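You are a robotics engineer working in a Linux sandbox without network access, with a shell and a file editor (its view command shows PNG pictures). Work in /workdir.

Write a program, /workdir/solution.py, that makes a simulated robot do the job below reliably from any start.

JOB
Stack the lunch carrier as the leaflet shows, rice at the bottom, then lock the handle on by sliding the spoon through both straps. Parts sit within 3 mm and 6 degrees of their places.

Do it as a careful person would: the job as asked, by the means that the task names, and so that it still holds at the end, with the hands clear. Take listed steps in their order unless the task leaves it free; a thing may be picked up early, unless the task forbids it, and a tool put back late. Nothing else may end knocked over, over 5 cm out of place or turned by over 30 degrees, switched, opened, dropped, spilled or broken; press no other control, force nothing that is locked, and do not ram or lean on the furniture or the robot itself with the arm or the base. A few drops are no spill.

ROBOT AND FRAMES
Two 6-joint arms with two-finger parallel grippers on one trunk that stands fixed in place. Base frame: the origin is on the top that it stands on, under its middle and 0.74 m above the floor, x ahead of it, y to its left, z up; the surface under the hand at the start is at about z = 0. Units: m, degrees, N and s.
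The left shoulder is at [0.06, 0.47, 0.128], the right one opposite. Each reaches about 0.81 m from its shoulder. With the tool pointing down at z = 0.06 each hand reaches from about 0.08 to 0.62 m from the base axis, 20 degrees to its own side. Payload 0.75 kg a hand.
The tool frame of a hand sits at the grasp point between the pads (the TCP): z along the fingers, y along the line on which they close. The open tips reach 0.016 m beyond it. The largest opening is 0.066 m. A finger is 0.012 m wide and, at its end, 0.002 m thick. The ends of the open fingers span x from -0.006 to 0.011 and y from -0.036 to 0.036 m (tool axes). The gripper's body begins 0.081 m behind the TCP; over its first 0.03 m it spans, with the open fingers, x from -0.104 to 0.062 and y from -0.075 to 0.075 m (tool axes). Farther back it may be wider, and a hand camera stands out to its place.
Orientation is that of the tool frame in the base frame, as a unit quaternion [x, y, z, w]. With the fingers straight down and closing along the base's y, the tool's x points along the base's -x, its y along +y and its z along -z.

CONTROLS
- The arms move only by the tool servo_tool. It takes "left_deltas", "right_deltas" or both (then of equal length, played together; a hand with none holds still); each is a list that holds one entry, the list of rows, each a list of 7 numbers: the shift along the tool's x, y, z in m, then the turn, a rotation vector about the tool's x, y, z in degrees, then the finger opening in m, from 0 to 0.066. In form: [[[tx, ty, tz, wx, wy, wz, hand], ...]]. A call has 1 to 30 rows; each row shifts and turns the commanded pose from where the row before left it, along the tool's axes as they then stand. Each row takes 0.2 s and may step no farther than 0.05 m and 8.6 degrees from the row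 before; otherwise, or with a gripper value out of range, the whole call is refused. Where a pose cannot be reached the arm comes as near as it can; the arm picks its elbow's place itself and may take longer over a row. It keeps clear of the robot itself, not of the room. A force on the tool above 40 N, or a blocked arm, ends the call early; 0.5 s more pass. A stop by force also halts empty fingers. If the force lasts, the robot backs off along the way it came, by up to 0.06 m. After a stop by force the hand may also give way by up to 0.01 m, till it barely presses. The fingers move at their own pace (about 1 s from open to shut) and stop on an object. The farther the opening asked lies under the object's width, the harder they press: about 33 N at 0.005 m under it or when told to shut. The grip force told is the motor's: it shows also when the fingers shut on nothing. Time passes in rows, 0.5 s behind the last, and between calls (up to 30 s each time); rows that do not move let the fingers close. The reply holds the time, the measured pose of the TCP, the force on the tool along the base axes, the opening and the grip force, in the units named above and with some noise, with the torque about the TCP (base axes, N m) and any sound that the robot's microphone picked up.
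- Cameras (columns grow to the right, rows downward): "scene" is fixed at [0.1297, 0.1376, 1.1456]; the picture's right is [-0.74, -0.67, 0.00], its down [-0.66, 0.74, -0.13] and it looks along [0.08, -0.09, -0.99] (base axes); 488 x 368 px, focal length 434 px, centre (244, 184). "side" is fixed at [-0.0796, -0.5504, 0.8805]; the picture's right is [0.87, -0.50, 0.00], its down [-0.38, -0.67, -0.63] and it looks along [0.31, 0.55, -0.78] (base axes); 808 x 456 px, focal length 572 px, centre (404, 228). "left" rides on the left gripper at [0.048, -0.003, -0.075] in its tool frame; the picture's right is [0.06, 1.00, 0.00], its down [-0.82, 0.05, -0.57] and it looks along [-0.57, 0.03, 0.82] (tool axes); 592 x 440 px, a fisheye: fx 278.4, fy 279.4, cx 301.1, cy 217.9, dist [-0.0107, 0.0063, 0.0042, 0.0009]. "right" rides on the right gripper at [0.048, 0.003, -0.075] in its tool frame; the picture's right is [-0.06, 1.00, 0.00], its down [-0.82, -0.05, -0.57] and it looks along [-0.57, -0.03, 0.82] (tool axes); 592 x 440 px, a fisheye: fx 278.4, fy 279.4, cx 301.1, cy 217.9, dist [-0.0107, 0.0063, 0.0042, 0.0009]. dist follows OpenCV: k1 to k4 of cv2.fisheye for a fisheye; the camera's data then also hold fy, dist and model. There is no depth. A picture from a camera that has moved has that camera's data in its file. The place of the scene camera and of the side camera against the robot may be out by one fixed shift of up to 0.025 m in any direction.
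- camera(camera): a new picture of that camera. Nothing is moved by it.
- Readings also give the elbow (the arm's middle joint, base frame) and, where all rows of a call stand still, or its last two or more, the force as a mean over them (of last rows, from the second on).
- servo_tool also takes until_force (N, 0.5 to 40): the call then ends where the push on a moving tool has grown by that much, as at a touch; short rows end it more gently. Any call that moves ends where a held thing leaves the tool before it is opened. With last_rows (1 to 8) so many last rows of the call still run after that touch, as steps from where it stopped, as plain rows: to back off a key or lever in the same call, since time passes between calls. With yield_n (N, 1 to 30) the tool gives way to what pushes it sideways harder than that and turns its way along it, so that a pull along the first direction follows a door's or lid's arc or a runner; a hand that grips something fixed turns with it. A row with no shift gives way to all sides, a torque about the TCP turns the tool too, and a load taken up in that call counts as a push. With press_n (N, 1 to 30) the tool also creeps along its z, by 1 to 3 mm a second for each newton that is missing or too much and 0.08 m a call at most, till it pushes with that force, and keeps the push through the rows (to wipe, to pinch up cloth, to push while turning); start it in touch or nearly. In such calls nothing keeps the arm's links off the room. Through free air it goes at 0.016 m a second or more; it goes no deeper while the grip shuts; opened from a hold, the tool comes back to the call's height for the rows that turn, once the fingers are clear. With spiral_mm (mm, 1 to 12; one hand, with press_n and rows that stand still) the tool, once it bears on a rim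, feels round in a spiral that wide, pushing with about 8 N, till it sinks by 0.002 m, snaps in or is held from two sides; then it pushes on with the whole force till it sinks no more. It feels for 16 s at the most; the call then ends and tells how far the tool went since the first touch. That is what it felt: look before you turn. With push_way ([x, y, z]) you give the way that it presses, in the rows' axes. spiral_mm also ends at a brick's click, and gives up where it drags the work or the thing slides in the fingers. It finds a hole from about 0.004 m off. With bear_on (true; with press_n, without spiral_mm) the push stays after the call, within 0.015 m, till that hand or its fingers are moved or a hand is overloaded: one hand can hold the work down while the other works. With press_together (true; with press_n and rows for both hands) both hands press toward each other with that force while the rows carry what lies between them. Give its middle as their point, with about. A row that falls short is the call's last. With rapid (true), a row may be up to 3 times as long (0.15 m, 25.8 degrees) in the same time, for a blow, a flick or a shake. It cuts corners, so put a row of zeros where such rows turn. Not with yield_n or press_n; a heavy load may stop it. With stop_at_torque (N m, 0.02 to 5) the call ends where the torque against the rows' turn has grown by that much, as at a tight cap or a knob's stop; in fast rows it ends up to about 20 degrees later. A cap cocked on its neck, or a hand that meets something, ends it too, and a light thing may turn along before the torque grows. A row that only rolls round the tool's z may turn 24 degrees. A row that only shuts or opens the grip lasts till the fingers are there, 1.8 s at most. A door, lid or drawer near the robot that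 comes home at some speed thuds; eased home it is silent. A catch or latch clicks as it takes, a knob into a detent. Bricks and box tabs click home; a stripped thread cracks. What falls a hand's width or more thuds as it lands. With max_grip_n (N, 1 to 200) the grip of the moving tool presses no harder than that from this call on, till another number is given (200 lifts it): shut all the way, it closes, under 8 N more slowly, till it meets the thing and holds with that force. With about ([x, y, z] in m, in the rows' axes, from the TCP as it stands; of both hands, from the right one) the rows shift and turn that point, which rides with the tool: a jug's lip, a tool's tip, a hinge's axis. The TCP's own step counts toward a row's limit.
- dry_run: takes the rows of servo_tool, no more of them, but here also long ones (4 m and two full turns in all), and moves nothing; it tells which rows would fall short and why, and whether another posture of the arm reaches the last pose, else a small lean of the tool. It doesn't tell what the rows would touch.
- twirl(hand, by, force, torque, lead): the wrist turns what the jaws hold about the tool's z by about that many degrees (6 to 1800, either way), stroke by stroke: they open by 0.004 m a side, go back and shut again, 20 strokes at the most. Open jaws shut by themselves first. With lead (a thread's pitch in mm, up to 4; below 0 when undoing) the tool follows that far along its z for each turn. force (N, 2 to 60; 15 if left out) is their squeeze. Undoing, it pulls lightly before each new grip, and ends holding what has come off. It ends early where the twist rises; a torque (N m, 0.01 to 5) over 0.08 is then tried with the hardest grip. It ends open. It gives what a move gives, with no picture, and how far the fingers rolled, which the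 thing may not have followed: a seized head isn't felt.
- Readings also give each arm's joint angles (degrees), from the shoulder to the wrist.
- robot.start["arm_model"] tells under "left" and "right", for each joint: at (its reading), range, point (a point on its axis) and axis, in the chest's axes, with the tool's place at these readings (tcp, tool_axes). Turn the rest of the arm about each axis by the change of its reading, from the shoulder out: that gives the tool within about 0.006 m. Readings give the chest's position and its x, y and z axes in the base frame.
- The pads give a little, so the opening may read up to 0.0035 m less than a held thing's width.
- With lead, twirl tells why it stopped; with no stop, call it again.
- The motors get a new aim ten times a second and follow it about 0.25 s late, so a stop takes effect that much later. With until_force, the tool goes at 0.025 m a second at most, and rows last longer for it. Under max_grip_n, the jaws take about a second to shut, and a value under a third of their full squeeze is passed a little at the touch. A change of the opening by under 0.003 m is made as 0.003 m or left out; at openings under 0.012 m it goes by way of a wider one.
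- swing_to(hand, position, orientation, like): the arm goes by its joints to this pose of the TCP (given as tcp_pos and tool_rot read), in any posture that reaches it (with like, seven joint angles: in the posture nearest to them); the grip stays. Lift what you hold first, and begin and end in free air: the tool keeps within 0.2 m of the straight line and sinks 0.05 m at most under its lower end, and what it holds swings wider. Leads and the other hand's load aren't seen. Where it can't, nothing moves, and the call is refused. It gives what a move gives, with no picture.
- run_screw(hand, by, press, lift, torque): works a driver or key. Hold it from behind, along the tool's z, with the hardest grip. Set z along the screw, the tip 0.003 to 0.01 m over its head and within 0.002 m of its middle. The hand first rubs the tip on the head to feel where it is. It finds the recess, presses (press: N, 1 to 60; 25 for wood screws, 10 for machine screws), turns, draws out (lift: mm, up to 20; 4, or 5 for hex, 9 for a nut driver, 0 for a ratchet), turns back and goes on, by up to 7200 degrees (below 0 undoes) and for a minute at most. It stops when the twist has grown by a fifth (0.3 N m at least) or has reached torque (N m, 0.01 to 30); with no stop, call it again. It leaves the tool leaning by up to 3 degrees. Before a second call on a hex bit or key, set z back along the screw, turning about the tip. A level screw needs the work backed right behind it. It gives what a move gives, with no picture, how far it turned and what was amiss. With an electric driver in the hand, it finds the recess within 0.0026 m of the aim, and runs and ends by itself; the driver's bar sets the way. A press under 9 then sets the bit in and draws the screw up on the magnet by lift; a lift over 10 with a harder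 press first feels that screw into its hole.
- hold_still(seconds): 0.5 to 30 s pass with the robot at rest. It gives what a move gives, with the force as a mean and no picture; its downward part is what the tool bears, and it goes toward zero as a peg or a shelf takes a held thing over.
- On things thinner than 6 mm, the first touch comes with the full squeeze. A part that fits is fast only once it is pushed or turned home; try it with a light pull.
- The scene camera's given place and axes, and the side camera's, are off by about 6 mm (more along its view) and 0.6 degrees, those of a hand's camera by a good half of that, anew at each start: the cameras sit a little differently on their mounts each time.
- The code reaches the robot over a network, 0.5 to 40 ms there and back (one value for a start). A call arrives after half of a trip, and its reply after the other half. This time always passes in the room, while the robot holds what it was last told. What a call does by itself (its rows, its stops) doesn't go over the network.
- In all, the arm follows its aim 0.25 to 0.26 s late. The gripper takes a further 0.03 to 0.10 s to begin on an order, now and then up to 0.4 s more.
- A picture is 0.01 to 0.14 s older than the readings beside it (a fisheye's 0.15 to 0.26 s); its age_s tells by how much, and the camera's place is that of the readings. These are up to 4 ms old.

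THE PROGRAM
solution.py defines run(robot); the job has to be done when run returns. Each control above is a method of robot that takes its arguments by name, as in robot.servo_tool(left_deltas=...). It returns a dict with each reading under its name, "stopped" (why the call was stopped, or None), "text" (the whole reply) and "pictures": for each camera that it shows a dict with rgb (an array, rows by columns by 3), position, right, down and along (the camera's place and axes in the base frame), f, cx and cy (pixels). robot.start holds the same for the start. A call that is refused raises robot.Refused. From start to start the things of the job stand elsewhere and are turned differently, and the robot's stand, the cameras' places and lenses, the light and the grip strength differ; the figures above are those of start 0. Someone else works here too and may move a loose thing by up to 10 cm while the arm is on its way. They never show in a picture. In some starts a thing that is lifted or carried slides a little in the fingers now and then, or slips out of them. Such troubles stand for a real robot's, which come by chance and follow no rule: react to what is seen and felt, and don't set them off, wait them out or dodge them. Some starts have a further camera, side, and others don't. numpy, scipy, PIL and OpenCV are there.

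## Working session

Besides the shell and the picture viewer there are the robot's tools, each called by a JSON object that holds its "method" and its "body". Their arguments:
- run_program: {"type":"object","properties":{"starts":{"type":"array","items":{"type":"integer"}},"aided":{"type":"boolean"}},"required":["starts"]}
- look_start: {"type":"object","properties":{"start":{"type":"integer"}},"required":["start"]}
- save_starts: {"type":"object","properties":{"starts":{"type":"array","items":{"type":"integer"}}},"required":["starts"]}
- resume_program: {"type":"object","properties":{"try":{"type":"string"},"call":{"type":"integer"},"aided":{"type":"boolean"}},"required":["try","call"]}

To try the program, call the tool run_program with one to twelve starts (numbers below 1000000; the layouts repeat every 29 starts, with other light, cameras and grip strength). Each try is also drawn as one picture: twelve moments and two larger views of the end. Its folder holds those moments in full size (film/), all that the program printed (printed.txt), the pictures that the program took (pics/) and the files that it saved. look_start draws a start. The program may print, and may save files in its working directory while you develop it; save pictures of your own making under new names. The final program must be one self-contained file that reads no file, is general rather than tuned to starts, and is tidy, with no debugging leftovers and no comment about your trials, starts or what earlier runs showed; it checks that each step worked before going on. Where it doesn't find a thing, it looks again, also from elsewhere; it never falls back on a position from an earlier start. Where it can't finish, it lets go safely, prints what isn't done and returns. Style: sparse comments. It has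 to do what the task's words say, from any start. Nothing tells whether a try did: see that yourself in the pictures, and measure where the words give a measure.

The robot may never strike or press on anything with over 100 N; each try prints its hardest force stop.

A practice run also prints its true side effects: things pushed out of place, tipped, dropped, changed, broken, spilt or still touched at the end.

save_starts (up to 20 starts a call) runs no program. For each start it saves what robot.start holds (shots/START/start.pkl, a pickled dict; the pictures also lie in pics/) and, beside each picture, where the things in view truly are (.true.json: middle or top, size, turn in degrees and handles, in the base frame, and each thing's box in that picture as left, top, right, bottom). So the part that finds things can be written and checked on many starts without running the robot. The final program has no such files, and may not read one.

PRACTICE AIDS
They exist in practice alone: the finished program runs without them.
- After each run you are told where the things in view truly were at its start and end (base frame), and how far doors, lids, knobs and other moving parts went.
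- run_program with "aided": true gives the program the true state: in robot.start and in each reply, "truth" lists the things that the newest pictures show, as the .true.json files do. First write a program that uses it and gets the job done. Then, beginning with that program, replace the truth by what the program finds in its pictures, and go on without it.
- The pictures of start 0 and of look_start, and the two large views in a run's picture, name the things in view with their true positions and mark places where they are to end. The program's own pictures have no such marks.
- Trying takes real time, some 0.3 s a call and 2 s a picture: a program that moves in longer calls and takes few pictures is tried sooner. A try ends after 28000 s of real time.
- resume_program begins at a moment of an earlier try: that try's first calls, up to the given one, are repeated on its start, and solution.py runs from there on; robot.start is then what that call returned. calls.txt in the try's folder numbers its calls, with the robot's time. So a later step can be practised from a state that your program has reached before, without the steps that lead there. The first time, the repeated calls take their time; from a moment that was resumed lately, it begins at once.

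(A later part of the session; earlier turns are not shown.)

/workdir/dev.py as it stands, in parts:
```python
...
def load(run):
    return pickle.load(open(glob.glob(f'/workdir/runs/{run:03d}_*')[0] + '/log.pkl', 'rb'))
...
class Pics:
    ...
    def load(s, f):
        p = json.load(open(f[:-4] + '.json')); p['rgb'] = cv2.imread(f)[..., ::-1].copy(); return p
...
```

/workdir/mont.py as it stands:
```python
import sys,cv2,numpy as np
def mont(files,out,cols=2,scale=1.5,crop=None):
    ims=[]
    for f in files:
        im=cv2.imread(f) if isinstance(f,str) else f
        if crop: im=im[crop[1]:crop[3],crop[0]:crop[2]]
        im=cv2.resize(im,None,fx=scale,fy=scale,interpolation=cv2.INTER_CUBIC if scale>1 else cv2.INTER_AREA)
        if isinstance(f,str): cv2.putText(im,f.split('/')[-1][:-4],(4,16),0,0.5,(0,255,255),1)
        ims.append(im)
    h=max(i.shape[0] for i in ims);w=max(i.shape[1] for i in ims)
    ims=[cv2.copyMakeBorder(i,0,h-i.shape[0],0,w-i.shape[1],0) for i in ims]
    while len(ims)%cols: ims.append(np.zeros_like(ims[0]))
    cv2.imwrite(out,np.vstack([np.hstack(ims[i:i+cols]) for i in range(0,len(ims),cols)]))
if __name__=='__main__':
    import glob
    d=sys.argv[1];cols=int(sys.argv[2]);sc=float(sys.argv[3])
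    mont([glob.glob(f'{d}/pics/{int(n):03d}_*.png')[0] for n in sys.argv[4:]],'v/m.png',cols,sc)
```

```bash
cd /workdir && cat src/g_finder.py src/h_scout.py; cat exp/log.py exp/rec.py; cat kin.py; cat t31.py; cat kall.sh lg.sh
```

```text
LYING = np.r_[0.003, 0.003, 0.004, 3 * DEG, 3 * DEG, 2 * DEG]
NEW = np.r_[0.03, 0.03, 0.004, 3 * DEG, 3 * DEG, 10 * DEG]
STANDING = np.r_[0.03, 0.03, 0.0003, 0.1 * DEG, 0.1 * DEG, 10 * DEG]
UPRIGHT = np.minimum(STANDING, 2 * LYING)
RESTS = {POT: (0.008,), TIER: (0.008, 0), FRAME: (0,), BOARD: (0,), LID: (0.008, 0), HANDLE: (0.008, 0), SPOON: (0.019, 0.009, 0.001)}
HUES = {'sambar': 17, 'kootu': 49, 'beans': 103, 'beetroot': 332}
FOODS = ('rice', *HUES)
SHAPES = {**dict.fromkeys(FOODS, TIER), 'frame': FRAME, 'handle': HANDLE, 'lid': LID, 'spoon': SPOON, 'board': BOARD, 'other board': BOARD}


class Finder:
    """Finds things in a set of pictures."""

    def __init__(self, world, views):
        self.world, self.views = world, views

    def recall(self):
        """Each view in turn, with its arm as it stood then."""
        readings = [arm.reading for arm in self.world.arms]
        for view in self.views:
            view.arm.stands_at(view.reading)
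            view.T = view.arm.camera.pose()
            yield view
        for arm, reading in zip(self.world.arms, readings):
            arm.stands_at(reading)

    def prepare(self, view, thing):
        self.world.screen(view, thing)
        view.open = view.clear > 0
        for shape, T in view.screens:
            view.open &= ~view.silhouette(shape, T, 2)

    def judge(self, views, shape, T):
        """How well the worst part of a shape shows near a pose, and the pose as the best view has it."""
        sigma = np.minimum(LYING, STANDING * 3) if shape in (FRAME, BOARD) else LYING
        views = sorted(views, key=lambda view: -view.outline(shape, T, 12.0)[:, 6].sum())[:4]
        fits = [locate(view, shape, T, np.diag(sigma ** 2)) for view in views]
        found, shown = np.sum([(fit.found, fit.shown) for fit in fits], 0)
        shares = found / (shown + 6)
        return (shares.min() + shares.mean()) / 2, max(fits, key=lambda fit: fit.found.sum()).T

    def candidates(self, views, shape, name):
        known = [t for t in self.world.things if t.name != name and (t.shape is BOARD) == (shape is BOARD)]
        for rest in RESTS[shape]:
            for T in sweep(views, shape, rest, 6):
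                if all(np.hypot(*gap(t.pose(), T)[:2]) > (0.2 if shape is BOARD else 0.03) for t in known):
                    yield T

    def search(self, name):
        """Looks for a thing all over the table and, if it is there, tells the filter."""
        shape, thing = SHAPES[name], self.world.named(name)
        for view in self.recall():
            self.prepare(view, thing)
        poses = [T for T in self.candidates(self.views, shape, name) if shape is not TIER or food_in(self.views, T) == name]
        judged = [self.judge(self.views, shape, T) for T in poses]
        proof, T = max(judged, key=lambda pair: pair[0], default=(0, None))
        note('search', name, sorted(round(float(j[0]), 2) for j in judged)[::-1][:3])
        if proof < 0.3:
            return None
        T, sigma = (levelled(T), STANDING) if shape in (FRAME, BOARD) else (levelled(T, T[2, 3]) if shape is SPOON else T, NEW)
        thing = thing or self.world.add(name, shape, T, sigma)
        thing.put(None, T, np.minimum(sigma, 1.5 * LYING))
        for view in self.recall():
            self.world.see(view, thing)
        return thing

    def find_pots(self):
        """Finds the pots with coloured food, which set the arms right, and then their lugs."""
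        world = self.world
        for view in self.recall():
            for pot in sorted(world.things, key=lambda pot: -len(view.outline(POT, pot.pose(), 12.0))):
                world.see(view, pot, 0.4)
            self.prepare(view, None)
            fits = [locate(view, POT, T, np.diag(LYING ** 2)) for T in self.candidates([view], POT, None)]
            for fit in sorted(fits, key=lambda fit: -fit.value):
                food = food_in([view], fit.T)
                if fit.value > 0.5 and fit.extent > 90 and food not in (None, 'rice') and not world.named(food):
                    world.see(view, world.add(food, POT, flat(*fit.T[:2, 3], 0.008), NEW))
                    view.T = view.arm.camera.pose()
        for tier in world.things:
            for view in self.recall():
                world.screen(view, tier)
            tier.shape, tier.local = TIER, best_turn(self.views, TIER, tier.pose())
            for view in self.recall():
                world.see(view, tier)


def food_in(views, T):
    """The name of the food in a tier at this pose, or None."""
    points = carry(T, mm(lathe((8, 30), (16, 30), (24, 30), (30, 30), n=16)))
    samples = np.vstack([view.sample(view.pixels(points)[None])[0][view.shows(points) & (unit(view.T[:3, 3] - points)[:, 2] > 0.62)]
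                         for view in views])
    if len(samples) < 20:
        return None
    hue, saturation, _ = cv2.cvtColor(np.median(samples, 0)[None, None], cv2.COLOR_RGB2HSV)[0, 0]
    if saturation < 0.2:
        return 'rice'
    name = min(HUES, key=lambda name: abs(wrap(hue - HUES[name])))
    return name if abs(wrap(hue - HUES[name])) < 30 else None


TABLE = block(np.arange(0.12, 0.53, 0.025), np.arange(-0.42, 0.63, 0.025), [0.03])
OVER_FRAME, OVER_PARTS = 0.25, 0.06


def pointing(p, yaw, lean=0.0, toward=0.0):
    """A tool pose with the fingers down, tipped by lean degrees toward a bearing."""
    return pose(p) @ turned(heading(toward - 90), lean) @ turned(EZ, yaw) @ DOWN


class Scout(World):
    """Chooses where to look from, and finds what is missing."""

    def vantage(self, arm, points, worth, distances, leans, towards=(0, 360), upward=2, keep_off=()):
        """Takes a hand to where its camera shows the most worth among points; returns how well each is shown."""
        rng, count, camera = self.rng, 3000, arm.blank
        toward, lean = rng.uniform(*towards, count) * DEG, rng.uniform(*leans, count) * DEG
        T = hinge(2, toward) @ hinge(1, -lean) @ hinge(2, rng.uniform(0, 2 * np.pi, count)) @ DOWN
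        aim = points[rng.choice(len(points), count, p=worth / worth.sum())]
        T[:, :3, 3] = aim - T[:, :3, 2] * rng.uniform(*distances, (count, 1))
        q = arm.joints(T)
        fit = (leeway(q) > 4) & (T[:, 2, 3] > self.floor + 0.04)
        eyes, q, T = T[fit] @ arm.camera.local, q[fit], T[fit]
        rays = points - eyes[:, None, :3, 3]
        quality = np.minimum(1, (distances[0] + 0.08) / np.linalg.norm(rays, axis=-1)) * np.abs(unit(rays)[..., 2]) ** upward
        quality *= camera.clear[camera.index(camera.lens(rays @ eyes[:, :3, :3]))]
        ease = 1 - 0.04 * np.abs(q - arm.q).sum(1) - 0.5 * np.maximum(0, q[:, 1] - 20 * DEG)
        best = np.argsort(-(quality @ worth) * ease)[:900]
        best = best[self.room(arm, q[best], opening=OPEN, keep_off=keep_off) > 0.022][:30]
        camera.balls = np.vstack([self.other(arm).balls(self.other(arm).q), *keep_off])
        camera.screens = [(t.shape, t.pose()) for t in self.things if t.shape is not BOARD]
        for i in best:
            camera.T = eyes[i]
            quality[i] *= camera.shows(points + 0.004 * unit(eyes[i, :3, 3] - points))
        for i in sorted(best, key=lambda i: -(quality[i] @ worth) * ease[i])[:6]:
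            path = Route(self, arm, T[i]).postures(0.04)
            if path is not None:
                arm.play(path)
                arm.grip(OPEN)
                return quality[i]
        raise Trouble(f'the {arm.side} hand finds no place to look from')

    def scan(self, arm, worth, count):
        """Pictures of the table that between them cover what is worth seeing; worth is used up."""
        views = []
        for _ in range(count):
            worth *= 1 - 0.6 * self.vantage(arm, TABLE, worth, (max(0.16, self.floor + 0.02), 0.33), (0, 28))
            views.append(self.picture(arm))
        return views

    def survey(self):
        for arm in self.arms:
            T = arm.tool.pose()
            outward = bearing(T[:3, 3] - arm.shoulder)
            higher = (pointing((*T[:2, 3], 0.3), yaw_of(T @ DOWN), lean, outward) for lean in range(0, 45, 3))
            arm.grip(OPEN)
            arm.glide(next((P for P in higher if leeway(arm.joints(P)) > 2), T), 0.02)
        worths = [np.where(side * TABLE[:, 1] > 0.06 * side - 0.1, 1.0, 0.02) for side in (1, -1)]
        finder = Finder(self, [])
        for count in (4, 2, 2, 2, 2):
            with self.above(OVER_PARTS if self.named('frame') else OVER_FRAME):
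                for arm, worth in zip(self.arms, worths):
                    finder.views += self.scan(arm, worth, count)
            if not self.things:
                finder.find_pots()
            missing = [name for name in ('frame', *SHAPES) if not (self.named(name) or finder.search(name))]
            if not missing:
                return
        if any(SHAPES[name] is not BOARD for name in missing):
            raise Trouble('not found: ' + ', '.join(missing))

    def lookers(self, thing):
        """The empty hands, the nearer one first."""
        return sorted((arm for arm in self.arms if not arm.held), key=lambda arm: np.linalg.norm(thing.pose()[:3, 3] - arm.shoulder))

    def look_at(self, arm, thing):
        points = carry(thing.pose(), thing.shape.balls[:, :3])
        self.vantage(arm, points, np.ones(len(points)), (0.14, 0.3), (10, 60), upward=0)
        return self.picture(arm)

    def find_again(self, thing):
        """Looks for a thing that has left its place, first near it, then all over the table."""
        away, hands = np.linalg.norm(TABLE[:, :2] - thing.pose()[:2, 3], axis=1), self.lookers(thing)
        for hand, reach in ((0, 0.09), (0, 0.14), (-1, 0.2), (0, 0.5), (-1, 0.5)):
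            with self.above(OVER_FRAME if thing.shape is FRAME else OVER_PARTS):
                views = self.scan(hands[hand], np.exp(-0.5 * (away / reach) ** 2), 3)
            if Finder(self, views).search(thing.name):
                return
        raise Trouble(f'the {thing.name} is not found again')
import os, sys, traceback
LOG = open('log.txt', 'w'); REC = []; MOVES = []
def truth_of(name):
    c = [t for k, t in REC[0].truth.items() if name in k]
    return c[0] if len(c) == 1 else None
def note(*a):
    if not REC: return
    r = REC[0]; s = ' '.join(map(str, a)) if a[0] not in ('see', 'move') else ''
    if a[0] == 'move':
        arm, before, path, way, free = a[1:]
        MOVES.append(dict(n=r.n, side=arm.side, before=before, goal=path[-1], rows=len(path), way=way, free=free, q=arm.q, cmd=posture(arm.shoulder, arm.command), held=arm.held and arm.held.name, text=r.last['text'], force=r.last[arm.side + '_wrist_force']))
        return
    if a[0] == 'see':
        v, t, f = a[1:]
        if t.name == 'fingers' and f.share > .45: return
        s = f"  {v.arm.side[0]}#{v.__dict__.setdefault('n', r.n)} {t.name} s{f.share:.2f} e{f.extent:.0f} u{f.surprise:.0f} d{np.linalg.norm(f.shift[:3])*1000:.1f}/{np.linalg.norm(f.shift[3:])/DEG:.1f}{' JUMP' if f.jumped else ''}"
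        v.__dict__.setdefault('fits', []).append((t.shape, f.T, v.T, list(v.screens)))
        if v.n == r.n: draw(v)
    elif a[0] == 'rel':
        t, fr = a[1:]; u, w = truth_of(t.name), truth_of('frame'); E = inv(levelled(fr.pose())) @ t.pose()
        h = u['size'][2] / 2 - (0.0043 if t.shape is SPOON else 0) if u else 0
        s = f"REL {t.name} est {(carry(E, (0, 0, h)) * 1000).round(1).tolist()} y{wrap(yaw_of(E), 180):.1f} t{tilt_of(E):.1f}"
        if u and w:
            F = flat(*w['centre'][:2], 0, yaw_of(fr.pose()) + wrap(w['yaw'] - yaw_of(fr.pose()), 180))
            s += f" true {(carry(inv(F), u['centre']) * 1000).round(1).tolist()} y{wrap(u['yaw'] - w['yaw'], 180):.0f} t{u['tilt']} frame t{w['tilt']} err{((fr.pose()[:2, 3] - w['centre'][:2]) * 1000).round().tolist()}"
    LOG.write((s if a[0] == 'see' else f'[{r.n} {r.last["time_s"] if r.__dict__.get("last") else 0:.0f}s] ' + s).replace(', ', ',') + '\n'); LOG.flush()
def draw(v):
    im = cv2.resize(np.ascontiguousarray(v.image[..., ::-1].clip(0, 255).astype(np.uint8)), None, fx=2, fy=2, interpolation=cv2.INTER_CUBIC); keep = v.T, v.screens
    for shape, T, v.T, v.screens in v.fits:
        for x, y in (v.pixels(carry(T, v.outline(shape, T, 4.0)[:, :3])) + .5) * 2 - .5:
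            cv2.circle(im, (int(x * 16), int(y * 16)), 14, (0, 255, 255), -1, cv2.LINE_AA, 4)
    v.T, v.screens = keep; cv2.imwrite(f'fit_{v.n:03d}.jpg', im)
class Counter(Recorder):
    def __getattr__(s, name):
        def call(**kw):
            r = getattr(s.robot, name)(**kw); s.n += 1; s.note(r)
            if name != 'camera': s.last = r
            if r.get('stopped'): note('STOP', r['stopped'])
            return r
        return call
_run = run
def run(robot):
    REC.append(Counter(robot)); t0 = time.time()
    try: _run(REC[0])
    except Exception: note(traceback.format_exc()); print(traceback.format_exc()[-600:])
    pickle.dump(MOVES, open('moves.pkl', 'wb')); pickle.dump({k: v for k, v in robot.start.items() if k != 'pictures'}, open('start.pkl', 'wb'))
    note('end real', round(time.time() - t0), 'cpu', round(time.process_time()))
import pickle, time
np.set_printoptions(precision=4, suppress=True, linewidth=200)
class Recorder:
    def __init__(s, robot):
        s.robot = robot; s.start = robot.start; s.Refused = robot.Refused; s.calls = []; s.truth = {}; s.n = 0
        s.note(robot.start)
    def note(s, r):
        for t in r.get('truth', []): s.truth[t['name'] + ('' if 'board' not in t['name'] else ' L' if t['centre'][1] > 0 else ' R')] = t
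    def __getattr__(s, name):
        def call(**kw):
            r = getattr(s.robot, name)(**kw); s.n += 1; s.note(r); s.last = r if name != 'camera' else s.__dict__.get('last')
            k = dict(r)
            if r.get('pictures'): k['pictures'] = {c: dict(p, rgb=cv2.imencode('.png', p['rgb'])[1]) for c, p in r['pictures'].items()}
            s.calls.append((name, kw, k)); return r
        return call
    def save(s): pickle.dump({'start': s.start, 'calls': s.calls}, open('rec.pkl', 'wb'))
from dev import *
import dev, traceback
class Fake:
    Refused=RuntimeError
    def __init__(s,n):
        s.start=pickle.load(open(f'shots/{n}/start.pkl','rb')); s.r=dict(s.start); s.r['stopped']=None; s.rows=0; s.job=None; s.worst=1; s.truth={}
        for f in glob.glob(f'shots/{n}/pics/*.true.json'):
            j=json.load(open(f))
            for t in (j if isinstance(j,list) else j['things']): s.truth[t['name']+('' if 'board' not in t['name'] else ' L' if t['centre'][1]>0 else ' R')]=t
    def servo_tool(s,**kw):
        side='left' if 'left_deltas' in kw else 'right'; rows=kw[side+'_deltas'][0]
        T=pose(s.r[side+'_tcp_pos'],Rotation.from_quat(s.r[side+'_tool_rot']).as_matrix())
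        for r in rows: T=T@pose(r[:3],spin(np.array(r[3:6])*DEG))
        s.rows+=len(rows)+2.5
        s.r[side+'_tcp_pos'],s.r[side+'_tool_rot']=T[:3,3],Rotation.from_matrix(T[:3,:3]).as_quat()
        o=rows[-1][6]; s.r[side+'_opening']=o if o>0 else np.mean(WIDTHS[s.job.handled.shape])
        return s.r
Lag.expect=lambda s,t: np.zeros(6)
Lag.learn=lambda s,t,l: None
class OK: good=True; jumped=False; share=.6; extent=200; surprise=0; shift=np.zeros(6); found=np.ones(3)*50; shown=np.ones(3)*80
class KJob(Job):
    def picture(s,arm):
        s.pics+=1; v=arm.blank; v.arm=arm; v.T=arm.camera.pose(); return v
    def see(s,view,thing,*a,**k): return OK
    def find_again(s,thing): thing.put(None,s.was[thing.name],BUILT)
    def take(s,arm,thing,g): s.was={thing.name:thing.pose()}; return super().take(arm,thing,g)
    def survey(s):
        s.pics=0; s.robot.job=s
        for a in s.arms: a.grip(OPEN); a.glide(pointing((*a.tool.pose()[:2,3],.3),0,20,bearing(a.tool.pose()[:3,3]-a.shoulder)))
        for n in SHAPES:
            k={'board':'board L','other board':'board R'}.get(n,n); c=[t for m,t in s.robot.truth.items() if k in m]
            if not c: raise KeyError(n)
            T=true_pose(c[0])
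            if n==s.robot.shove: T=pose(s.robot.by)@T
            s.add(n,SHAPES[n],T,BUILT)
NOWAY=[]
_p=Route.postures
def postures(s,pace):
    t=time.time(); p=_p(s,pace)
    if p is not None:
        r=s.world.room(s.arm,p)
        if r.min()<min(r[0],r[-1],.016)-.003: dev.note(f'tight{r.min()*1000:.0f}')
    else: dev.note("noway"); NOWAY.append((s,s.arm.q.copy(),s.joints(s.ends)))
    if time.time()-t>4: dev.note(f'slow{time.time()-t:.0f}')
    return p
Route.postures=postures
def one(n,shove=None,by=None,verbose=False):
    log=[]
    def note(*a):
        if a[0]=='TROUBLE' and sum('TROUBLE' in l for l in log)>1: raise KeyError
        if a[0] in('rel','see','gripped','move'): return
        log.append(f'{a[1][:4]}:{a[2][0]}' if a[0]=='take' and not verbose else ' '.join(map(str,a)))
    dev.note=note; r=Fake(n); r.shove,r.by=shove,by; t=time.time(); j=KJob(r)
    try: j.do(); j.leave(); res='ok' if j.stacked==8 else 'FAIL'
    except Exception as e: res='FAIL '+repr(e)+' '+'>'.join(f.name for f in traceback.extract_tb(e.__traceback__)[2:])
    F=j.named('frame')
    print(n,res,f'{time.time()-t:.0f}s rows{r.rows*.2:.0f}s pics{j.pics}',F and F.pose()[:2,3].round(2),('\n' if verbose else ' ').join(log[1:]),flush=True); return j
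if __name__=='__main__':
    for n in sys.argv[1:]: one(int(n))
from kin import *
r=Fake(9); r.shove=None; j=KJob(r); j.survey(); j.park(j.right); j.park(j.left)
j.frame.put(None,flat(.281,.049,0,67),BUILT); a=j.left; k=j.named('kootu')
for n in ('rice','sambar'): j.named(n).put(j.frame,j.axis()@way_in(j.named(n),0)[-1],BUILT)
T=k.pose()
for cost,G in GRIPS[TIER][:60]:
    q=a.joints(np.array([T@G,backed(T@G,.08),raised(T@G,.08)]))
    if leeway(q).min()>-6: print(round(cost,1),(q/DEG).round().tolist(),leeway(q).round(),(j.room(a,q,k,.026)*1000).round(), [j.merit(a,[[P@G for P in c]],k).round(1) for c in j.courses(k,(0,180))])
#!/bin/bash
cd /workdir; export OMP_NUM_THREADS=1 OPENBLAS_NUM_THREADS=1
python kin.py $(seq 0 2 28) > /tmp/k1.txt 2>&1 &  python kin.py $(seq 1 2 28) > /tmp/k2.txt 2>&1; wait
cat /tmp/k1.txt /tmp/k2.txt | grep "^[0-9]" | sort -n | sed 's/ pics[0-9]*//; s/ rows[0-9]*s//; s/fram:l rice:l//; s/lid:r hand:r spoo:r//; s/koot:l bean:l beet:l//; s/\[0\.\([0-9]*\) *\(-\?\)0\.\([0-9 ]*\)\]/\1,\2\3/' | cut -c1-170
#!/bin/bash
# short log: last REL of each run of RELs, no 'see' lines
for d in "$@"; do echo "== $d"; grep -v "^  [lr]#" runs/$d/log.txt | sed -n '/surveyed/,$p' | grep -v "gripped\|surveyed" | awk '/REL /{l=$0; next} {if(l)print l; l=""; print} END{if(l)print l}' | sed 's/ q \[.*//; s/ frame t0//; s/ err.*//' | cut -c1-170; done
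```

```bash
cd /workdir && ls runs | tail -30; grep -n "out of reach" -B6 -A3 runs/015_start9/log.txt | cut -c1-200 | head -120
```

```text
006_start27
007_start0
007_start13
007_start16
007_start18
007_start3
007_start6
008_start0
009_start0
009_start6
010_start13
010_start16
010_start22
010_start6
011_start0
012_start0
013_start16
013_start6
014_start1
014_start2
014_start3
014_start4
014_start5
014_start7
015_start10
015_start11
015_start12
015_start14
015_start8
015_start9
240-  l#157 rice s0.55 e105 u0 d0.3/0.1
241-  r#157 frame s0.50 e365 u1 d0.6/0.1
242-  r#157 rice s0.47 e103 u0 d0.2/0.0
243-  l#157 sambar s0.65 e334 u1 d0.9/0.4
244-  r#157 sambar s0.56 e194 u2 d0.4/0.6
245-[157 305s] REL sambar est [-0.3,-0.7,66.3] y0.2 t0.1 true [-0.5,-1.3,67.0] y0 t0 frame t0 err[-1.0,0.0]
246:[161 324s] TROUBLE the kootu is out of reach
247-  l#166 frame s0.56 e469 u3 d1.2/0.3
248-  l#166 sambar s0.61 e220 u2 d1.1/0.3
249:[169 353s] TROUBLE the kootu is out of reach
250-  l#173 frame s0.65 e394 u5 d2.4/0.4
251-  l#173 sambar s0.55 e328 u4 d1.0/0.4
252:[176 380s] TROUBLE the kootu is out of reach
253-  l#180 frame s0.60 e463 u3 d1.0/0.3
254-  l#180 sambar s0.54 e224 u2 d0.8/0.3
255:[183 407s] TROUBLE the kootu is out of reach
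256-  l#187 frame s0.59 e523 u3 d1.1/0.2
257-  l#187 sambar s0.62 e240 u2 d0.8/0.3
258:[190 434s] TROUBLE the kootu is out of reach
259-  l#194 frame s0.57 e457 u2 d1.0/0.2
260-  l#194 sambar s0.59 e224 u1 d0.7/0.3
261:[197 456s] TROUBLE the kootu is out of reach
262-  l#201 frame s0.62 e486 u2 d1.2/0.4
263-  l#201 sambar s0.56 e223 u1 d0.8/0.1
264:[204 480s] TROUBLE the kootu is out of reach
265-  l#208 frame s0.59 e449 u1 d1.3/0.2
266-  l#208 sambar s0.58 e203 u1 d0.4/0.2
267-[209 493s] take kootu left q [  2. -19. 144.   8.  52.  38.]
```

```bash
cd /workdir && export OMP_NUM_THREADS=1 OPENBLAS_NUM_THREADS=1 && python t31.py | cut -c1-260 | head -40; cat dev.py
```

```text
0.0 [[8.0, -16.0, 142.0, -0.0, 54.0, 46.0], [8.0, -24.0, 132.0, -0.0, 73.0, 46.0], [8.0, -24.0, 132.0, -0.0, 73.0, 46.0]] [13.  5.  5.] [ 32. 112. 112.] [array([8.8]), array([-18.7])]
1.7 [[15.0, -20.0, 146.0, -11.0, 49.0, 60.0], [19.0, -31.0, 137.0, -9.0, 69.0, 60.0], [15.0, -29.0, 136.0, -9.0, 68.0, 56.0]] [ 9. -2. -0.] [ 33. 111. 113.] [array([-2.7]), array([-18.7])]
1.7 [[2.0, -11.0, 138.0, 7.0, 61.0, 36.0], [-0.0, -17.0, 126.0, 6.0, 78.0, 36.0], [2.0, -19.0, 128.0, 7.0, 79.0, 38.0]] [18. 12. 10.] [ 33. 111. 113.] [array([3.8]), array([-18.7])]
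0.0 [[10.0, -17.0, 143.0, 0.0, 54.0, -132.0], [10.0, -26.0, 133.0, 0.0, 73.0, -132.0], [10.0, -26.0, 133.0, 0.0, 73.0, -132.0]] [12.  3.  3.] [ 32. 112. 112.] [array([7.9]), array([-18.7])]
1.7 [[3.0, -12.0, 139.0, 8.0, 61.0, -143.0], [1.0, -18.0, 127.0, 6.0, 79.0, -143.0], [3.0, -20.0, 129.0, 7.0, 79.0, -140.0]] [17. 11.  9.] [ 33. 111. 113.] [array([3.8]), array([-18.7])]
1.7 [[17.0, -21.0, 147.0, -11.0, 49.0, -118.0], [21.0, -32.0, 138.0, -9.0, 69.0, -118.0], [17.0, -30.0, 137.0, -9.0, 68.0, -122.0]] [ 8. -3. -1.] [ 33. 111. 113.] [array([-4.]), array([-18.7])]
0.6 [[7.0, -15.0, 142.0, -0.0, 54.0, 51.0], [7.0, -24.0, 131.0, -0.0, 72.0, 51.0], [7.0, -24.0, 131.0, -0.0, 72.0, 51.0]] [14.  5.  5.] [ 32. 112. 112.] [array([0.9]), array([-18.7])]
2.3 [[15.0, -19.0, 145.0, -11.0, 49.0, 66.0], [18.0, -29.0, 136.0, -9.0, 69.0, 65.0], [15.0, -28.0, 135.0, -9.0, 68.0, 62.0]] [10. -0.  1.] [ 33. 111. 113.] [array([-0.3]), array([-18.7])]
2.3 [[0.0, -10.0, 138.0, 8.0, 60.0, 40.0], [-2.0, -17.0, 126.0, 7.0, 78.0, 40.0], [0.0, -19.0, 128.0, 7.0, 78.0, 42.0]] [19. 12. 10.] [ 33. 111. 113.] [array([0.6]), array([-18.7])]
0.6 [[8.0, -16.0, 142.0, 0.0, 54.0, -128.0], [8.0, -25.0, 132.0, 0.0, 73.0, -128.0], [8.0, -25.0, 132.0, 0.0, 73.0, -128.0]] [13.  4.  4.] [ 32. 112. 112.] [array([8.6]), array([-18.7])]
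2.3 [[2.0, -12.0, 138.0, 8.0, 60.0, -139.0], [-1.0, -18.0, 127.0, 7.0, 78.0, -138.0], [2.0, -20.0, 129.0, 7.0, 78.0, -136.0]] [17. 11.  9.] [ 33. 111. 113.] [array([1.4]), array([-18.7])]
2.3 [[17.0, -20.0, 146.0, -12.0, 49.0, -112.0], [20.0, -30.0, 137.0, -10.0, 69.0, -113.0], [17.0, -29.0, 136.0, -9.0, 68.0, -116.0]] [ 9. -1.  0.] [ 33. 111. 113.] [array([-1.2]), array([-18.7])]
0.6 [[9.0, -17.0, 143.0, -0.0, 54.0, 41.0], [9.0, -25.0, 132.0, -0.0, 73.0, 41.0], [9.0, -25.0, 132.0, -0.0, 73.0, 41.0]] [12.  4.  4.] [ 32. 112. 112.] [array([8.2]), array([-18.7])]
2.3 [[16.0, -22.0, 147.0, -10.0, 48.0, 54.0], [19.0, -32.0, 138.0, -8.0, 68.0, 54.0], [16.0, -30.0, 137.0, -8.0, 67.0, 51.0]] [ 7. -3. -1.] [ 33. 111. 113.] [array([-5.4]), array([-18.7])]
2.3 [[4.0, -11.0, 138.0, 7.0, 61.0, 32.0], [2.0, -17.0, 127.0, 6.0, 79.0, 32.0], [4.0, -19.0, 128.0, 6.0, 79.0, 34.0]] [18. 12. 10.] [ 33. 111. 113.] [array([6.4]), array([-18.7])]
0.6 [[11.0, -18.0, 144.0, 0.0, 54.0, -137.0], [11.0, -26.0, 133.0, 0.0, 73.0, -137.0], [11.0, -26.0, 133.0, 0.0, 73.0, -137.0]] [11.  3.  3.] [ 32. 112. 112.] [array([0.9]), array([-18.7])]
2.3 [[5.0, -12.0, 139.0, 7.0, 61.0, -147.0], [3.0, -18.0, 128.0, 6.0, 79.0, -147.0], [5.0, -21.0, 129.0, 6.0, 79.0, -145.0]] [17. 11.  8.] [ 33. 111. 113.] [array([2.9]), array([-18.7])]
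2.3 [[18.0, -23.0, 148.0, -10.0, 48.0, -124.0], [21.0, -33.0, 139.0, -9.0, 69.0, -124.0], [18.0, -31.0, 137.0, -8.0, 68.0, -127.0]] [ 6. -4. -2.] [ 33. 111. 113.] [array([-7.5]), array([-18.7])]
1.2 [[6.0, -15.0, 141.0, -0.0, 54.0, 56.0], [6.0, -23.0, 131.0, -0.0, 72.0, 56.0], [6.0, -23.0, 131.0, -0.0, 72.0, 56.0]] [14.  6.  6.] [ 32. 112. 112.] [array([-1.5]), array([-18.7])]
2.9 [[14.0, -18.0, 144.0, -12.0, 50.0, 71.0], [17.0, -28.0, 135.0, -10.0, 69.0, 71.0], [14.0, -27.0, 134.0, -10.0, 69.0, 67.0]] [11.  1.  2.] [ 33. 111. 113.] [array([-4.4]), array([-18.7])]
2.9 [[-1.0, -10.0, 137.0, 9.0, 60.0, 44.0], [-4.0, -17.0, 126.0, 7.0, 77.0, 44.0], [-1.0, -19.0, 128.0, 8.0, 77.0, 47.0]] [19. 12. 10.] [ 33. 111. 113.] [array([-5.9]), array([-18.7])]
1.2 [[7.0, -16.0, 142.0, 0.0, 54.0, -123.0], [7.0, -24.0, 132.0, 0.0, 72.0, -123.0], [7.0, -24.0, 132.0, 0.0, 72.0, -123.0]] [13.  5.  5.] [ 32. 113. 113.] [array([9.1]), array([-18.7])]
2.9 [[0.0, -11.0, 138.0, 9.0, 60.0, -135.0], [-2.0, -18.0, 127.0, 8.0, 78.0, -134.0], [0.0, -20.0, 128.0, 8.0, 78.0, -132.0]] [18. 11.  9.] [ 33. 111. 113.] [array([0.6]), array([-18.7])]
2.9 [[16.0, -19.0, 145.0, -12.0, 50.0, -107.0], [19.0, -28.0, 136.0, -10.0, 69.0, -107.0], [16.0, -27.0, 135.0, -10.0, 69.0, -111.0]] [10.  1.  2.] [ 33. 111. 113.] [array([1.3]), array([-18.7])]
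1.2 [[10.0, -18.0, 144.0, -0.0, 54.0, 36.0], [10.0, -26.0, 133.0, -0.0, 73.0, 36.0], [10.0, -26.0, 133.0, -0.0, 73.0, 36.0]] [11.  3.  3.] [ 32. 112. 112.] [array([7.5]), array([-18.7])]
2.9 [[17.0, -23.0, 149.0, -9.0, 48.0, 48.0], [20.0, -34.0, 139.0, -8.0, 68.0, 48.0], [17.0, -32.0, 137.0, -7.0, 67.0, 45.0]] [ 6. -5. -3.] [ 33. 111. 113.] [array([-8.9]), array([-18.7])]
2.9 [[5.0, -11.0, 139.0, 6.0, 61.0, 28.0], [3.0, -17.0, 127.0, 5.0, 79.0, 28.0], [5.0, -20.0, 129.0, 5.0, 80.0, 30.0]] [18. 12.  9.] [ 33. 111. 113.] [array([8.4]), array([-18.7])]
1.2 [[11.0, -19.0, 145.0, 0.0, 54.0, -143.0], [11.0, -27.0, 134.0, 0.0, 73.0, -143.0], [11.0, -27.0, 134.0, 0.0, 73.0, -143.0]] [10.  2.  2.] [ 32. 112. 112.] [array([-1.5]), array([-18.7])]
2.9 [[6.0, -13.0, 140.0, 6.0, 62.0, -151.0], [4.0, -19.0, 128.0, 5.0, 79.0, -151.0], [6.0, -21.0, 130.0, 5.0, 80.0, -149.0]] [15. 10.  8.] [ 33. 111. 113.] [array([-4.4]), array([-18.7])]
1.7 [[-22.0, -22.0, 148.0, 3.0, 64.0, -166.0], [-23.0, -28.0, 135.0, 3.0, 83.0, -166.0], [-22.0, -31.0, 137.0, 3.0, 84.0, -165.0]] [ 0.  0. -2.] [ 33. 111. 113.] [array([-18.7]), array([-2.7])]
1.7 [[-23.0, -21.0, 147.0, 3.0, 63.0, 14.0], [-24.0, -26.0, 134.0, 2.0, 82.0, 14.0], [-23.0, -29.0, 136.0, 3.0, 83.0, 15.0]] [ 8.  3. -0.] [ 33. 111. 113.] [array([-18.7]), array([-4.])]
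2.3 [[-23.0, -24.0, 149.0, 4.0, 64.0, -161.0], [-24.0, -30.0, 136.0, 3.0, 83.0, -161.0], [-23.0, -32.0, 138.0, 4.0, 84.0, -159.0]] [ 5. -1. -3.] [ 33. 111. 113.] [array([-18.7]), array([-0.3])]
2.3 [[-23.0, -22.0, 148.0, 4.0, 63.0, 18.0], [-25.0, -28.0, 135.0, 3.0, 82.0, 18.0], [-23.0, -31.0, 137.0, 4.0, 83.0, 20.0]] [ 7.  1. -2.] [ 33. 111. 113.] [array([-18.7]), array([-1.2])]
2.3 [[-22.0, -21.0, 147.0, 2.0, 64.0, -171.0], [-22.0, -27.0, 134.0, 2.0, 82.0, -171.0], [-22.0, -30.0, 136.0, 2.0, 83.0, -170.0]] [-5. -5. -4.] [ 33. 111. 113.] [array([-18.7]), array([-5.4])]
2.3 [[-22.0, -19.0, 146.0, 2.0, 63.0, 9.0], [-23.0, -25.0, 133.0, 2.0, 82.0, 9.0], [-22.0, -28.0, 135.0, 2.0, 83.0, 10.0]] [10.  4.  1.] [ 33. 111. 113.] [array([-18.7]), array([-7.5])]
2.9 [[-23.0, -25.0, 150.0, 5.0, 64.0, -155.0], [-25.0, -31.0, 137.0, 4.0, 83.0, -156.0], [-23.0, -34.0, 139.0, 5.0, 84.0, -154.0]] [ 4. -2. -5.] [ 33. 111. 113.] [array([-18.7]), array([-4.4])]
2.9 [[-24.0, -23.0, 149.0, 5.0, 63.0, 23.0], [-26.0, -29.0, 136.0, 4.0, 82.0, 23.0], [-24.0, -32.0, 138.0, 4.0, 83.0, 25.0]] [ 6. -0. -3.] [ 33. 111. 113.] [array([-18.7]), array([1.3])]
1.2 [[-20.0, -26.0, 150.0, -0.0, 56.0, 6.0], [-20.0, -35.0, 139.0, -0.0, 76.0, 6.0], [-20.0, -35.0, 139.0, -0.0, 76.0, 6.0]] [ 3. -6. -6.] [ 32. 112. 112.] [array([-18.7]), array([-1.5])]
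2.9 [[-21.0, -18.0, 145.0, 1.0, 63.0, 4.0], [-21.0, -24.0, 132.0, 1.0, 81.0, 4.0], [-21.0, -27.0, 134.0, 1.0, 82.0, 5.0]] [11.  5.  2.] [ 33. 111. 113.] [array([-18.7]), array([-18.7])]
import glob, pickle, json, time, sys
import numpy as np
np.set_printoptions(precision=4, suppress=True, linewidth=200)
for _f in sorted(glob.glob('/workdir/src/*.py')): exec(compile(open(_f).read(), _f, 'exec'))
from mont import mont
def overlay(view, items, k=2, box=None, colour=(0, 255, 255), step=3.0):
    im = cv2.resize(np.ascontiguousarray(view.image[..., ::-1].clip(0,255).astype(np.uint8)), None, fx=k, fy=k, interpolation=cv2.INTER_CUBIC)
    for it in items:
        shape, T = it[:2]; col = it[2] if len(it) > 2 else colour
        P = view.outline(shape, T, step)[:, :3]
        for u, v in (view.pixels(carry(T, P)) + .5) * k - .5:
            cv2.circle(im, (int(u * 16), int(v * 16)), 12 if k < 4 else 20, col, -1, cv2.LINE_AA, 4)
    if box is not None:
        x0, y0, x1, y1 = (np.array(box).clip(0) * k).astype(int); im = im[y0:y1, x0:x1]
    return im
def crop_of(view, shape, T, m=12):
    uv = view.pixels(carry(T, view.outline(shape, T)[:, :3])); return np.r_[uv.min(0) - m, uv.max(0) + m]
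SPOON_Z = 0.0043
def true_pose(t):
    n = t['name']; x, y, z = t['centre']
    z0 = z - t['size'][2] / 2
    if 'board' in n: z0 = 0
    if 'spoon' in n: z0 += SPOON_Z
    return flat(x, y, z0, t['yaw'])
def shape_of(n):
    return TIER if 'tier' in n else FRAME if 'frame' in n else LID if 'lid' in n else HANDLE if 'handle' in n else SPOON if 'spoon' in n else BOARD if 'board' in n else None
def things(truth): return {t['name']: t for t in truth}
def load(run):
    return pickle.load(open(glob.glob(f'/workdir/runs/{run:03d}_*')[0] + '/log.pkl', 'rb'))
def dark_mask(view):
    g = cv2.GaussianBlur(view.rgb.astype(np.float32), (0, 0), 1.5)
    m = ((g.max(2) < 70) & (g.max(2) - g.min(2) < 16)).astype(np.uint8); m[:140] = 0
    m = cv2.morphologyEx(m, cv2.MORPH_OPEN, np.ones((7, 7)))
    view.clear[cv2.dilate(m, np.ones((7, 7))) > 0] = 0
def loadd(d): return pickle.load(open(f'/workdir/runs/{d}/log.pkl', 'rb'))

def unpack(r):
    r = dict(r)
    if r.get('pictures'): r['pictures'] = {c: dict(p, rgb=cv2.imdecode(p['rgb'], 1)) for c, p in r['pictures'].items()}
    return r
class Replay:
    Refused = RuntimeError
    def __init__(s, d):
        R = pickle.load(open(f'/workdir/runs/{d}/rec.pkl', 'rb')); s.start, s.calls, s.n = R['start'], R['calls'], 0
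        s.truth = {}; s.note(s.start)
    def note(s, r):
        for t in r.get('truth', []): s.truth[t['name'] + ('' if 'board' not in t['name'] else ' L' if t['centre'][1] > 0 else ' R')] = t
    def __getattr__(s, name):
        def call(**kw):
            if name != 'camera' and s.calls[s.n][0] == 'camera': return s.last
            while s.calls[s.n][0] != name: s.n += 1
            r = unpack(s.calls[s.n][2]); s.n += 1; s.note(r)
            if name != 'camera': s.last = r
            return r
        return call
from scipy.spatial import cKDTree
from scipy.optimize import least_squares
import inspect
def fitshape(fn, names, data, rounds=4, sigma=spread(5, 3), fixed={}, prior=2.0):
    """data: list of [view, T, args]"""
    sig = inspect.signature(fn).parameters; sigma0 = sigma
    p0 = np.array([fixed.get(n, sig[n].default if n in sig else inspect.signature(pot_shape).parameters[n].default) for n in names], float); p = p0.copy()
    make = lambda p, a: fn(*a, **{**fixed, **dict(zip(names, p))})
    for it in range(rounds):
        A = np.diag(np.ones(len(p)) / prior ** 2); b = -(p - p0) / prior ** 2; shares = []; cache = {}
        for d in data:
            v, T, a = d[:3]; anchor = d[3] if len(d) > 3 else T; sigma = d[4] if len(d) > 4 else sigma0
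            if a not in cache: cache[a] = [make(p, a)] + [make(p + 0.2 * e, a) for e in np.eye(len(p))]
            sh = cache[a][0]
            f = Fit(v, sh, T, anchor, np.diag(sigma ** -2.), (1.5, 1.2, 1, 1, .8)); d[1] = T = f.T; shares.append(f.share)
            o = v.outline(sh, T, 3.0)
            if len(o) < 10: continue
            uv, way, J = v.motion(o, T); off, tr = v.match(uv, way, 1.3 if it < rounds - 1 else 1.0); nrm = way[:, ::-1] * (1, -1)
            K = []
            for s2 in cache[a][1:]:
                o2 = s2.outline(carry(inv(T), v.T[:3, 3]), 0.7 / v.f[0])
                i = cKDTree(np.c_[o2[:, :3], np.abs(o2[:, 3:6]) * .003]).query(np.c_[o[:, :3], np.abs(o[:, 3:6]) * .003])[1]
                dd = o2[i, :3] - o[:, :3]; dd -= o2[i, 3:6] * (dd * o2[i, 3:6]).sum(1)[:, None]
                K.append((J[:, :3] * (dd @ T[:3, :3].T)).sum(1) * (np.linalg.norm(dd, axis=1) < .002) / 0.2)
            K = np.array(K).T; w = o[:, 6] * tr / 2
            Hj = np.linalg.inv(J.T @ (J * w[:, None]) + np.diag(sigma ** -2.)); C = K.T @ (J * w[:, None])
            A += K.T @ (K * w[:, None]) - C @ Hj @ C.T; b += K.T @ (w * off) - C @ Hj @ (J.T @ (w * off) - sigma ** -2. * gap(T, anchor))
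        p = p + np.linalg.solve(A, b)
    print(fn.__name__, 'share', np.round(np.mean(shares), 3), ' '.join(f'{n}={x:.2f}±{s:.2f}' for n, x, s in zip(names, p, np.sqrt(np.diag(np.linalg.inv(A))))))
    return dict(zip(names, p))
class Pics:
    """offline stand-in that serves a run's pictures in order"""
    Refused = RuntimeError
    def __init__(s, d):
        s.d = f'/workdir/runs/{d}'; n = int(d.split('start')[1].split('_')[0]) % 29
        s.start = pickle.load(open(f'/workdir/shots/{n}/start.pkl', 'rb'))
        s.files = [f for f in sorted(glob.glob(s.d + '/pics/*.png'), key=lambda f: int(f.split('/')[-1].split('_')[0])) if '/000_' not in f]; s.k = 0
        for c in ('left', 'right'):
            p = s.start['pictures'][c] = s.load(f'{s.d}/pics/000_{c}.png')
        try: s.start.update(pickle.load(open(s.d + '/start.pkl', 'rb')))
        except FileNotFoundError: pass
    def load(s, f):
        p = json.load(open(f[:-4] + '.json')); p['rgb'] = cv2.imread(f)[..., ::-1].copy(); return p
    def camera(s, camera): s.k += 1; return {'pictures': {camera: s.load(s.files[s.k - 1])}}
    def views(s, w, n):
        for a in w.arms: a.asked = OPEN
        return [w.picture(w.left if 'left' in s.files[s.k] else w.right) for _ in range(n)]
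```

```bash
cd /workdir && grep -n "kootu" runs/015_start9/log.txt | cut -c1-160 | head -30; ls runs/015_start9; python - <<'E'
import pickle,glob,json
s=pickle.load(open('runs/015_start9/start.pkl','rb'))
for t in s['truth']: print(t['name'],t['centre'],t['yaw'])
print(s['arm_model']['left']['point'][1], s['arm_model']['left']['range'], s['chest position'])
s=pickle.load(open('shots/9/start.pkl','rb'))
print(s['arm_model']['left']['point'][1], s['chest position'])
for f in glob.glob('shots/9/pics/*scene.true.json'):
    j=json.load(open(f))
    for t in (j if isinstance(j,list) else j['things']): print(t['name'],t['centre'],t['yaw'])
E
```

```text
3:  l#20 kootu s0.51 e115 u4 d3.8/6.6
4:  l#20 kootu s0.55 e139 u1 d2.1/2.3
8:  l#20 kootu s0.65 e123 u2 d2.9/1.1
13:  l#20 kootu s0.53 e138 u2 d1.4/1.4
16:  r#20 kootu s0.58 e67 u1 d17.9/2.3
23:  r#20 kootu s0.00 e0 u0 d0.0/0.0
27:  r#20 kootu s0.00 e0 u0 d0.0/0.0
31:  r#20 kootu s0.00 e0 u0 d0.0/0.0
48:  l#20 kootu s0.56 e156 u0 d0.5/1.2
49:  l#20 kootu s0.59 e192 u2 d0.6/0.6
50:  l#20 kootu s0.67 e174 u1 d0.6/0.4
51:  l#20 kootu s0.53 e192 u1 d0.4/0.3
52:  r#20 kootu s0.50 e98 u0 d1.7/0.2
53:  r#20 kootu s0.00 e0 u0 d0.0/0.0
54:  r#20 kootu s0.00 e0 u0 d0.0/0.0
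55:  r#20 kootu s0.00 e0 u0 d0.0/0.0
246:[161 324s] TROUBLE the kootu is out of reach
249:[169 353s] TROUBLE the kootu is out of reach
252:[176 380s] TROUBLE the kootu is out of reach
255:[183 407s] TROUBLE the kootu is out of reach
258:[190 434s] TROUBLE the kootu is out of reach
261:[197 456s] TROUBLE the kootu is out of reach
264:[204 480s] TROUBLE the kootu is out of reach
267:[209 493s] take kootu left q [  2. -19. 144.   8.  52.  38.]
268:  l#211 kootu s0.70 e307 u2 d0.5/0.6
269:  l#214 kootu s0.73 e320 u2 d0.5/0.5
271:  l#220 kootu s0.77 e337 u0 d2.2/2.0
274:  l#227 kootu s0.72 e338 u1 d0.6/0.5
277:  r#227 kootu s0.60 e184 u1 d1.2/0.1
280:[227 528s] REL kootu est [-0.4,1.9,279.1] y0.1 t0.5 true [-1.2,2.8,279.0] y0 t0 frame t0 err[-0.0,0.0]
calls.txt
film
film.png
fit_020.jpg
fit_022.jpg
fit_026.jpg
fit_029.jpg
fit_040.jpg
fit_042.jpg
fit_045.jpg
fit_048.jpg
fit_053.jpg
fit_055.jpg
fit_061.jpg
fit_066.jpg
fit_069.jpg
fit_073.jpg
fit_080.jpg
fit_083.jpg
fit_087.jpg
fit_092.jpg
fit_095.jpg
fit_102.jpg
fit_104.jpg
fit_110.jpg
fit_115.jpg
fit_118.jpg
fit_123.jpg
fit_126.jpg
fit_132.jpg
fit_135.jpg
fit_138.jpg
fit_141.jpg
fit_145.jpg
fit_150.jpg
fit_153.jpg
fit_157.jpg
fit_166.jpg
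fit_173.jpg
fit_180.jpg
fit_187.jpg
fit_194.jpg
fit_201.jpg
fit_208.jpg
fit_211.jpg
fit_214.jpg
fit_220.jpg
fit_222.jpg
fit_227.jpg
fit_230.jpg
fit_233.jpg
fit_239.jpg
fit_243.jpg
fit_246.jpg
fit_249.jpg
fit_253.jpg
fit_258.jpg
fit_261.jpg
fit_268.jpg
fit_270.jpg
fit_275.jpg
fit_278.jpg
fit_281.jpg
fit_285.jpg
fit_288.jpg
fit_292.jpg
fit_297.jpg
fit_300.jpg
fit_306.jpg
fit_308.jpg
fit_313.jpg
fit_321.jpg
fit_324.jpg
fit_327.jpg
fit_330.jpg
fit_333.jpg
fit_336.jpg
fit_338.jpg
fit_342.jpg
fit_349.jpg
fit_352.jpg
fit_355.jpg
fit_358.jpg
fit_362.jpg
fit_366.jpg
fit_369.jpg
fit_375.jpg
fit_378.jpg
fit_383.jpg
fit_391.jpg
fit_395.jpg
fit_398.jpg
fit_406.jpg
fit_409.jpg
fit_413.jpg
fit_417.jpg
fit_420.jpg
fit_426.jpg
fit_428.jpg
fit_432.jpg
fit_440.jpg
fit_443.jpg
fit_446.jpg
fit_449.jpg
fit_453.jpg
fit_454.jpg
fit_455.jpg
fit_460.jpg
fit_463.jpg
fit_469.jpg
fit_471.jpg
fit_475.jpg
fit_478.jpg
fit_481.jpg
fit_484.jpg
fit_487.jpg
fit_490.jpg
fit_493.jpg
fit_496.jpg
fit_499.jpg
fit_502.jpg
fit_505.jpg
fit_508.jpg
fit_515.jpg
fit_518.jpg
fit_523.jpg
fit_525.jpg
fit_527.jpg
fit_531.jpg
fit_534.jpg
fit_537.jpg
fit_540.jpg
fit_544.jpg
fit_546.jpg
fit_548.jpg
fit_552.jpg
fit_555.jpg
fit_558.jpg
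fit_561.jpg
fit_564.jpg
fit_572.jpg
fit_575.jpg
fit_578.jpg
fit_581.jpg
fit_584.jpg
fit_587.jpg
fit_590.jpg
fit_593.jpg
fit_597.jpg
fit_598.jpg
fit_599.jpg
fit_601.jpg
log.txt
moves.pkl
pics
printed.txt
solution.py
start.pkl
carrier frame [0.31, 0.08, 0.124] -90.0
rice tier [0.435, 0.257, 0.031] -94.0
sambar tier [0.223, -0.063, 0.031] -176.0
kootu tier [0.239, 0.461, 0.031] -38.0
beans tier [0.295, 0.228, 0.031] -5.0
beetroot tier [0.416, 0.457, 0.031] 61.0
carrier lid [0.262, -0.318, 0.02] -87.0
carrier handle [0.385, -0.115, 0.037] -90.0
locking spoon [0.453, -0.223, 0.019] -90.0
lunch carrier leaflet [0.636, 0.099, 0.133] -91.0
draining board [0.345, -0.185, 0.01] -90.0
draining board [0.368, 0.341, 0.004] -94.0
[0.06, 0.47, 0.0] [[-175.0, 175.0], [-104.0, 70.0], [0.0, 0.0], [2.0, 178.0], [-175.0, 175.0], [-105.0, 126.0], [-175.0, 175.0]] [-0.0002, 0.0, 0.128]
[0.06, 0.47, 0.0] [-0.0002, 0.0, 0.128]
carrier frame [0.31, 0.08, 0.124] -90.0
rice tier [0.435, 0.257, 0.031] -94.0
sambar tier [0.223, -0.063, 0.031] -176.0
kootu tier [0.239, 0.461, 0.031] -38.0
beans tier [0.295, 0.228, 0.031] -5.0
beetroot tier [0.416, 0.457, 0.031] 61.0
carrier lid [0.262, -0.318, 0.02] -87.0
carrier handle [0.385, -0.115, 0.037] -90.0
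locking spoon [0.453, -0.223, 0.019] -90.0
lunch carrier leaflet [0.636, 0.099, 0.133] -91.0
draining board [0.345, -0.185, 0.01] -90.0
draining board [0.368, 0.341, 0.004] -94.0
```

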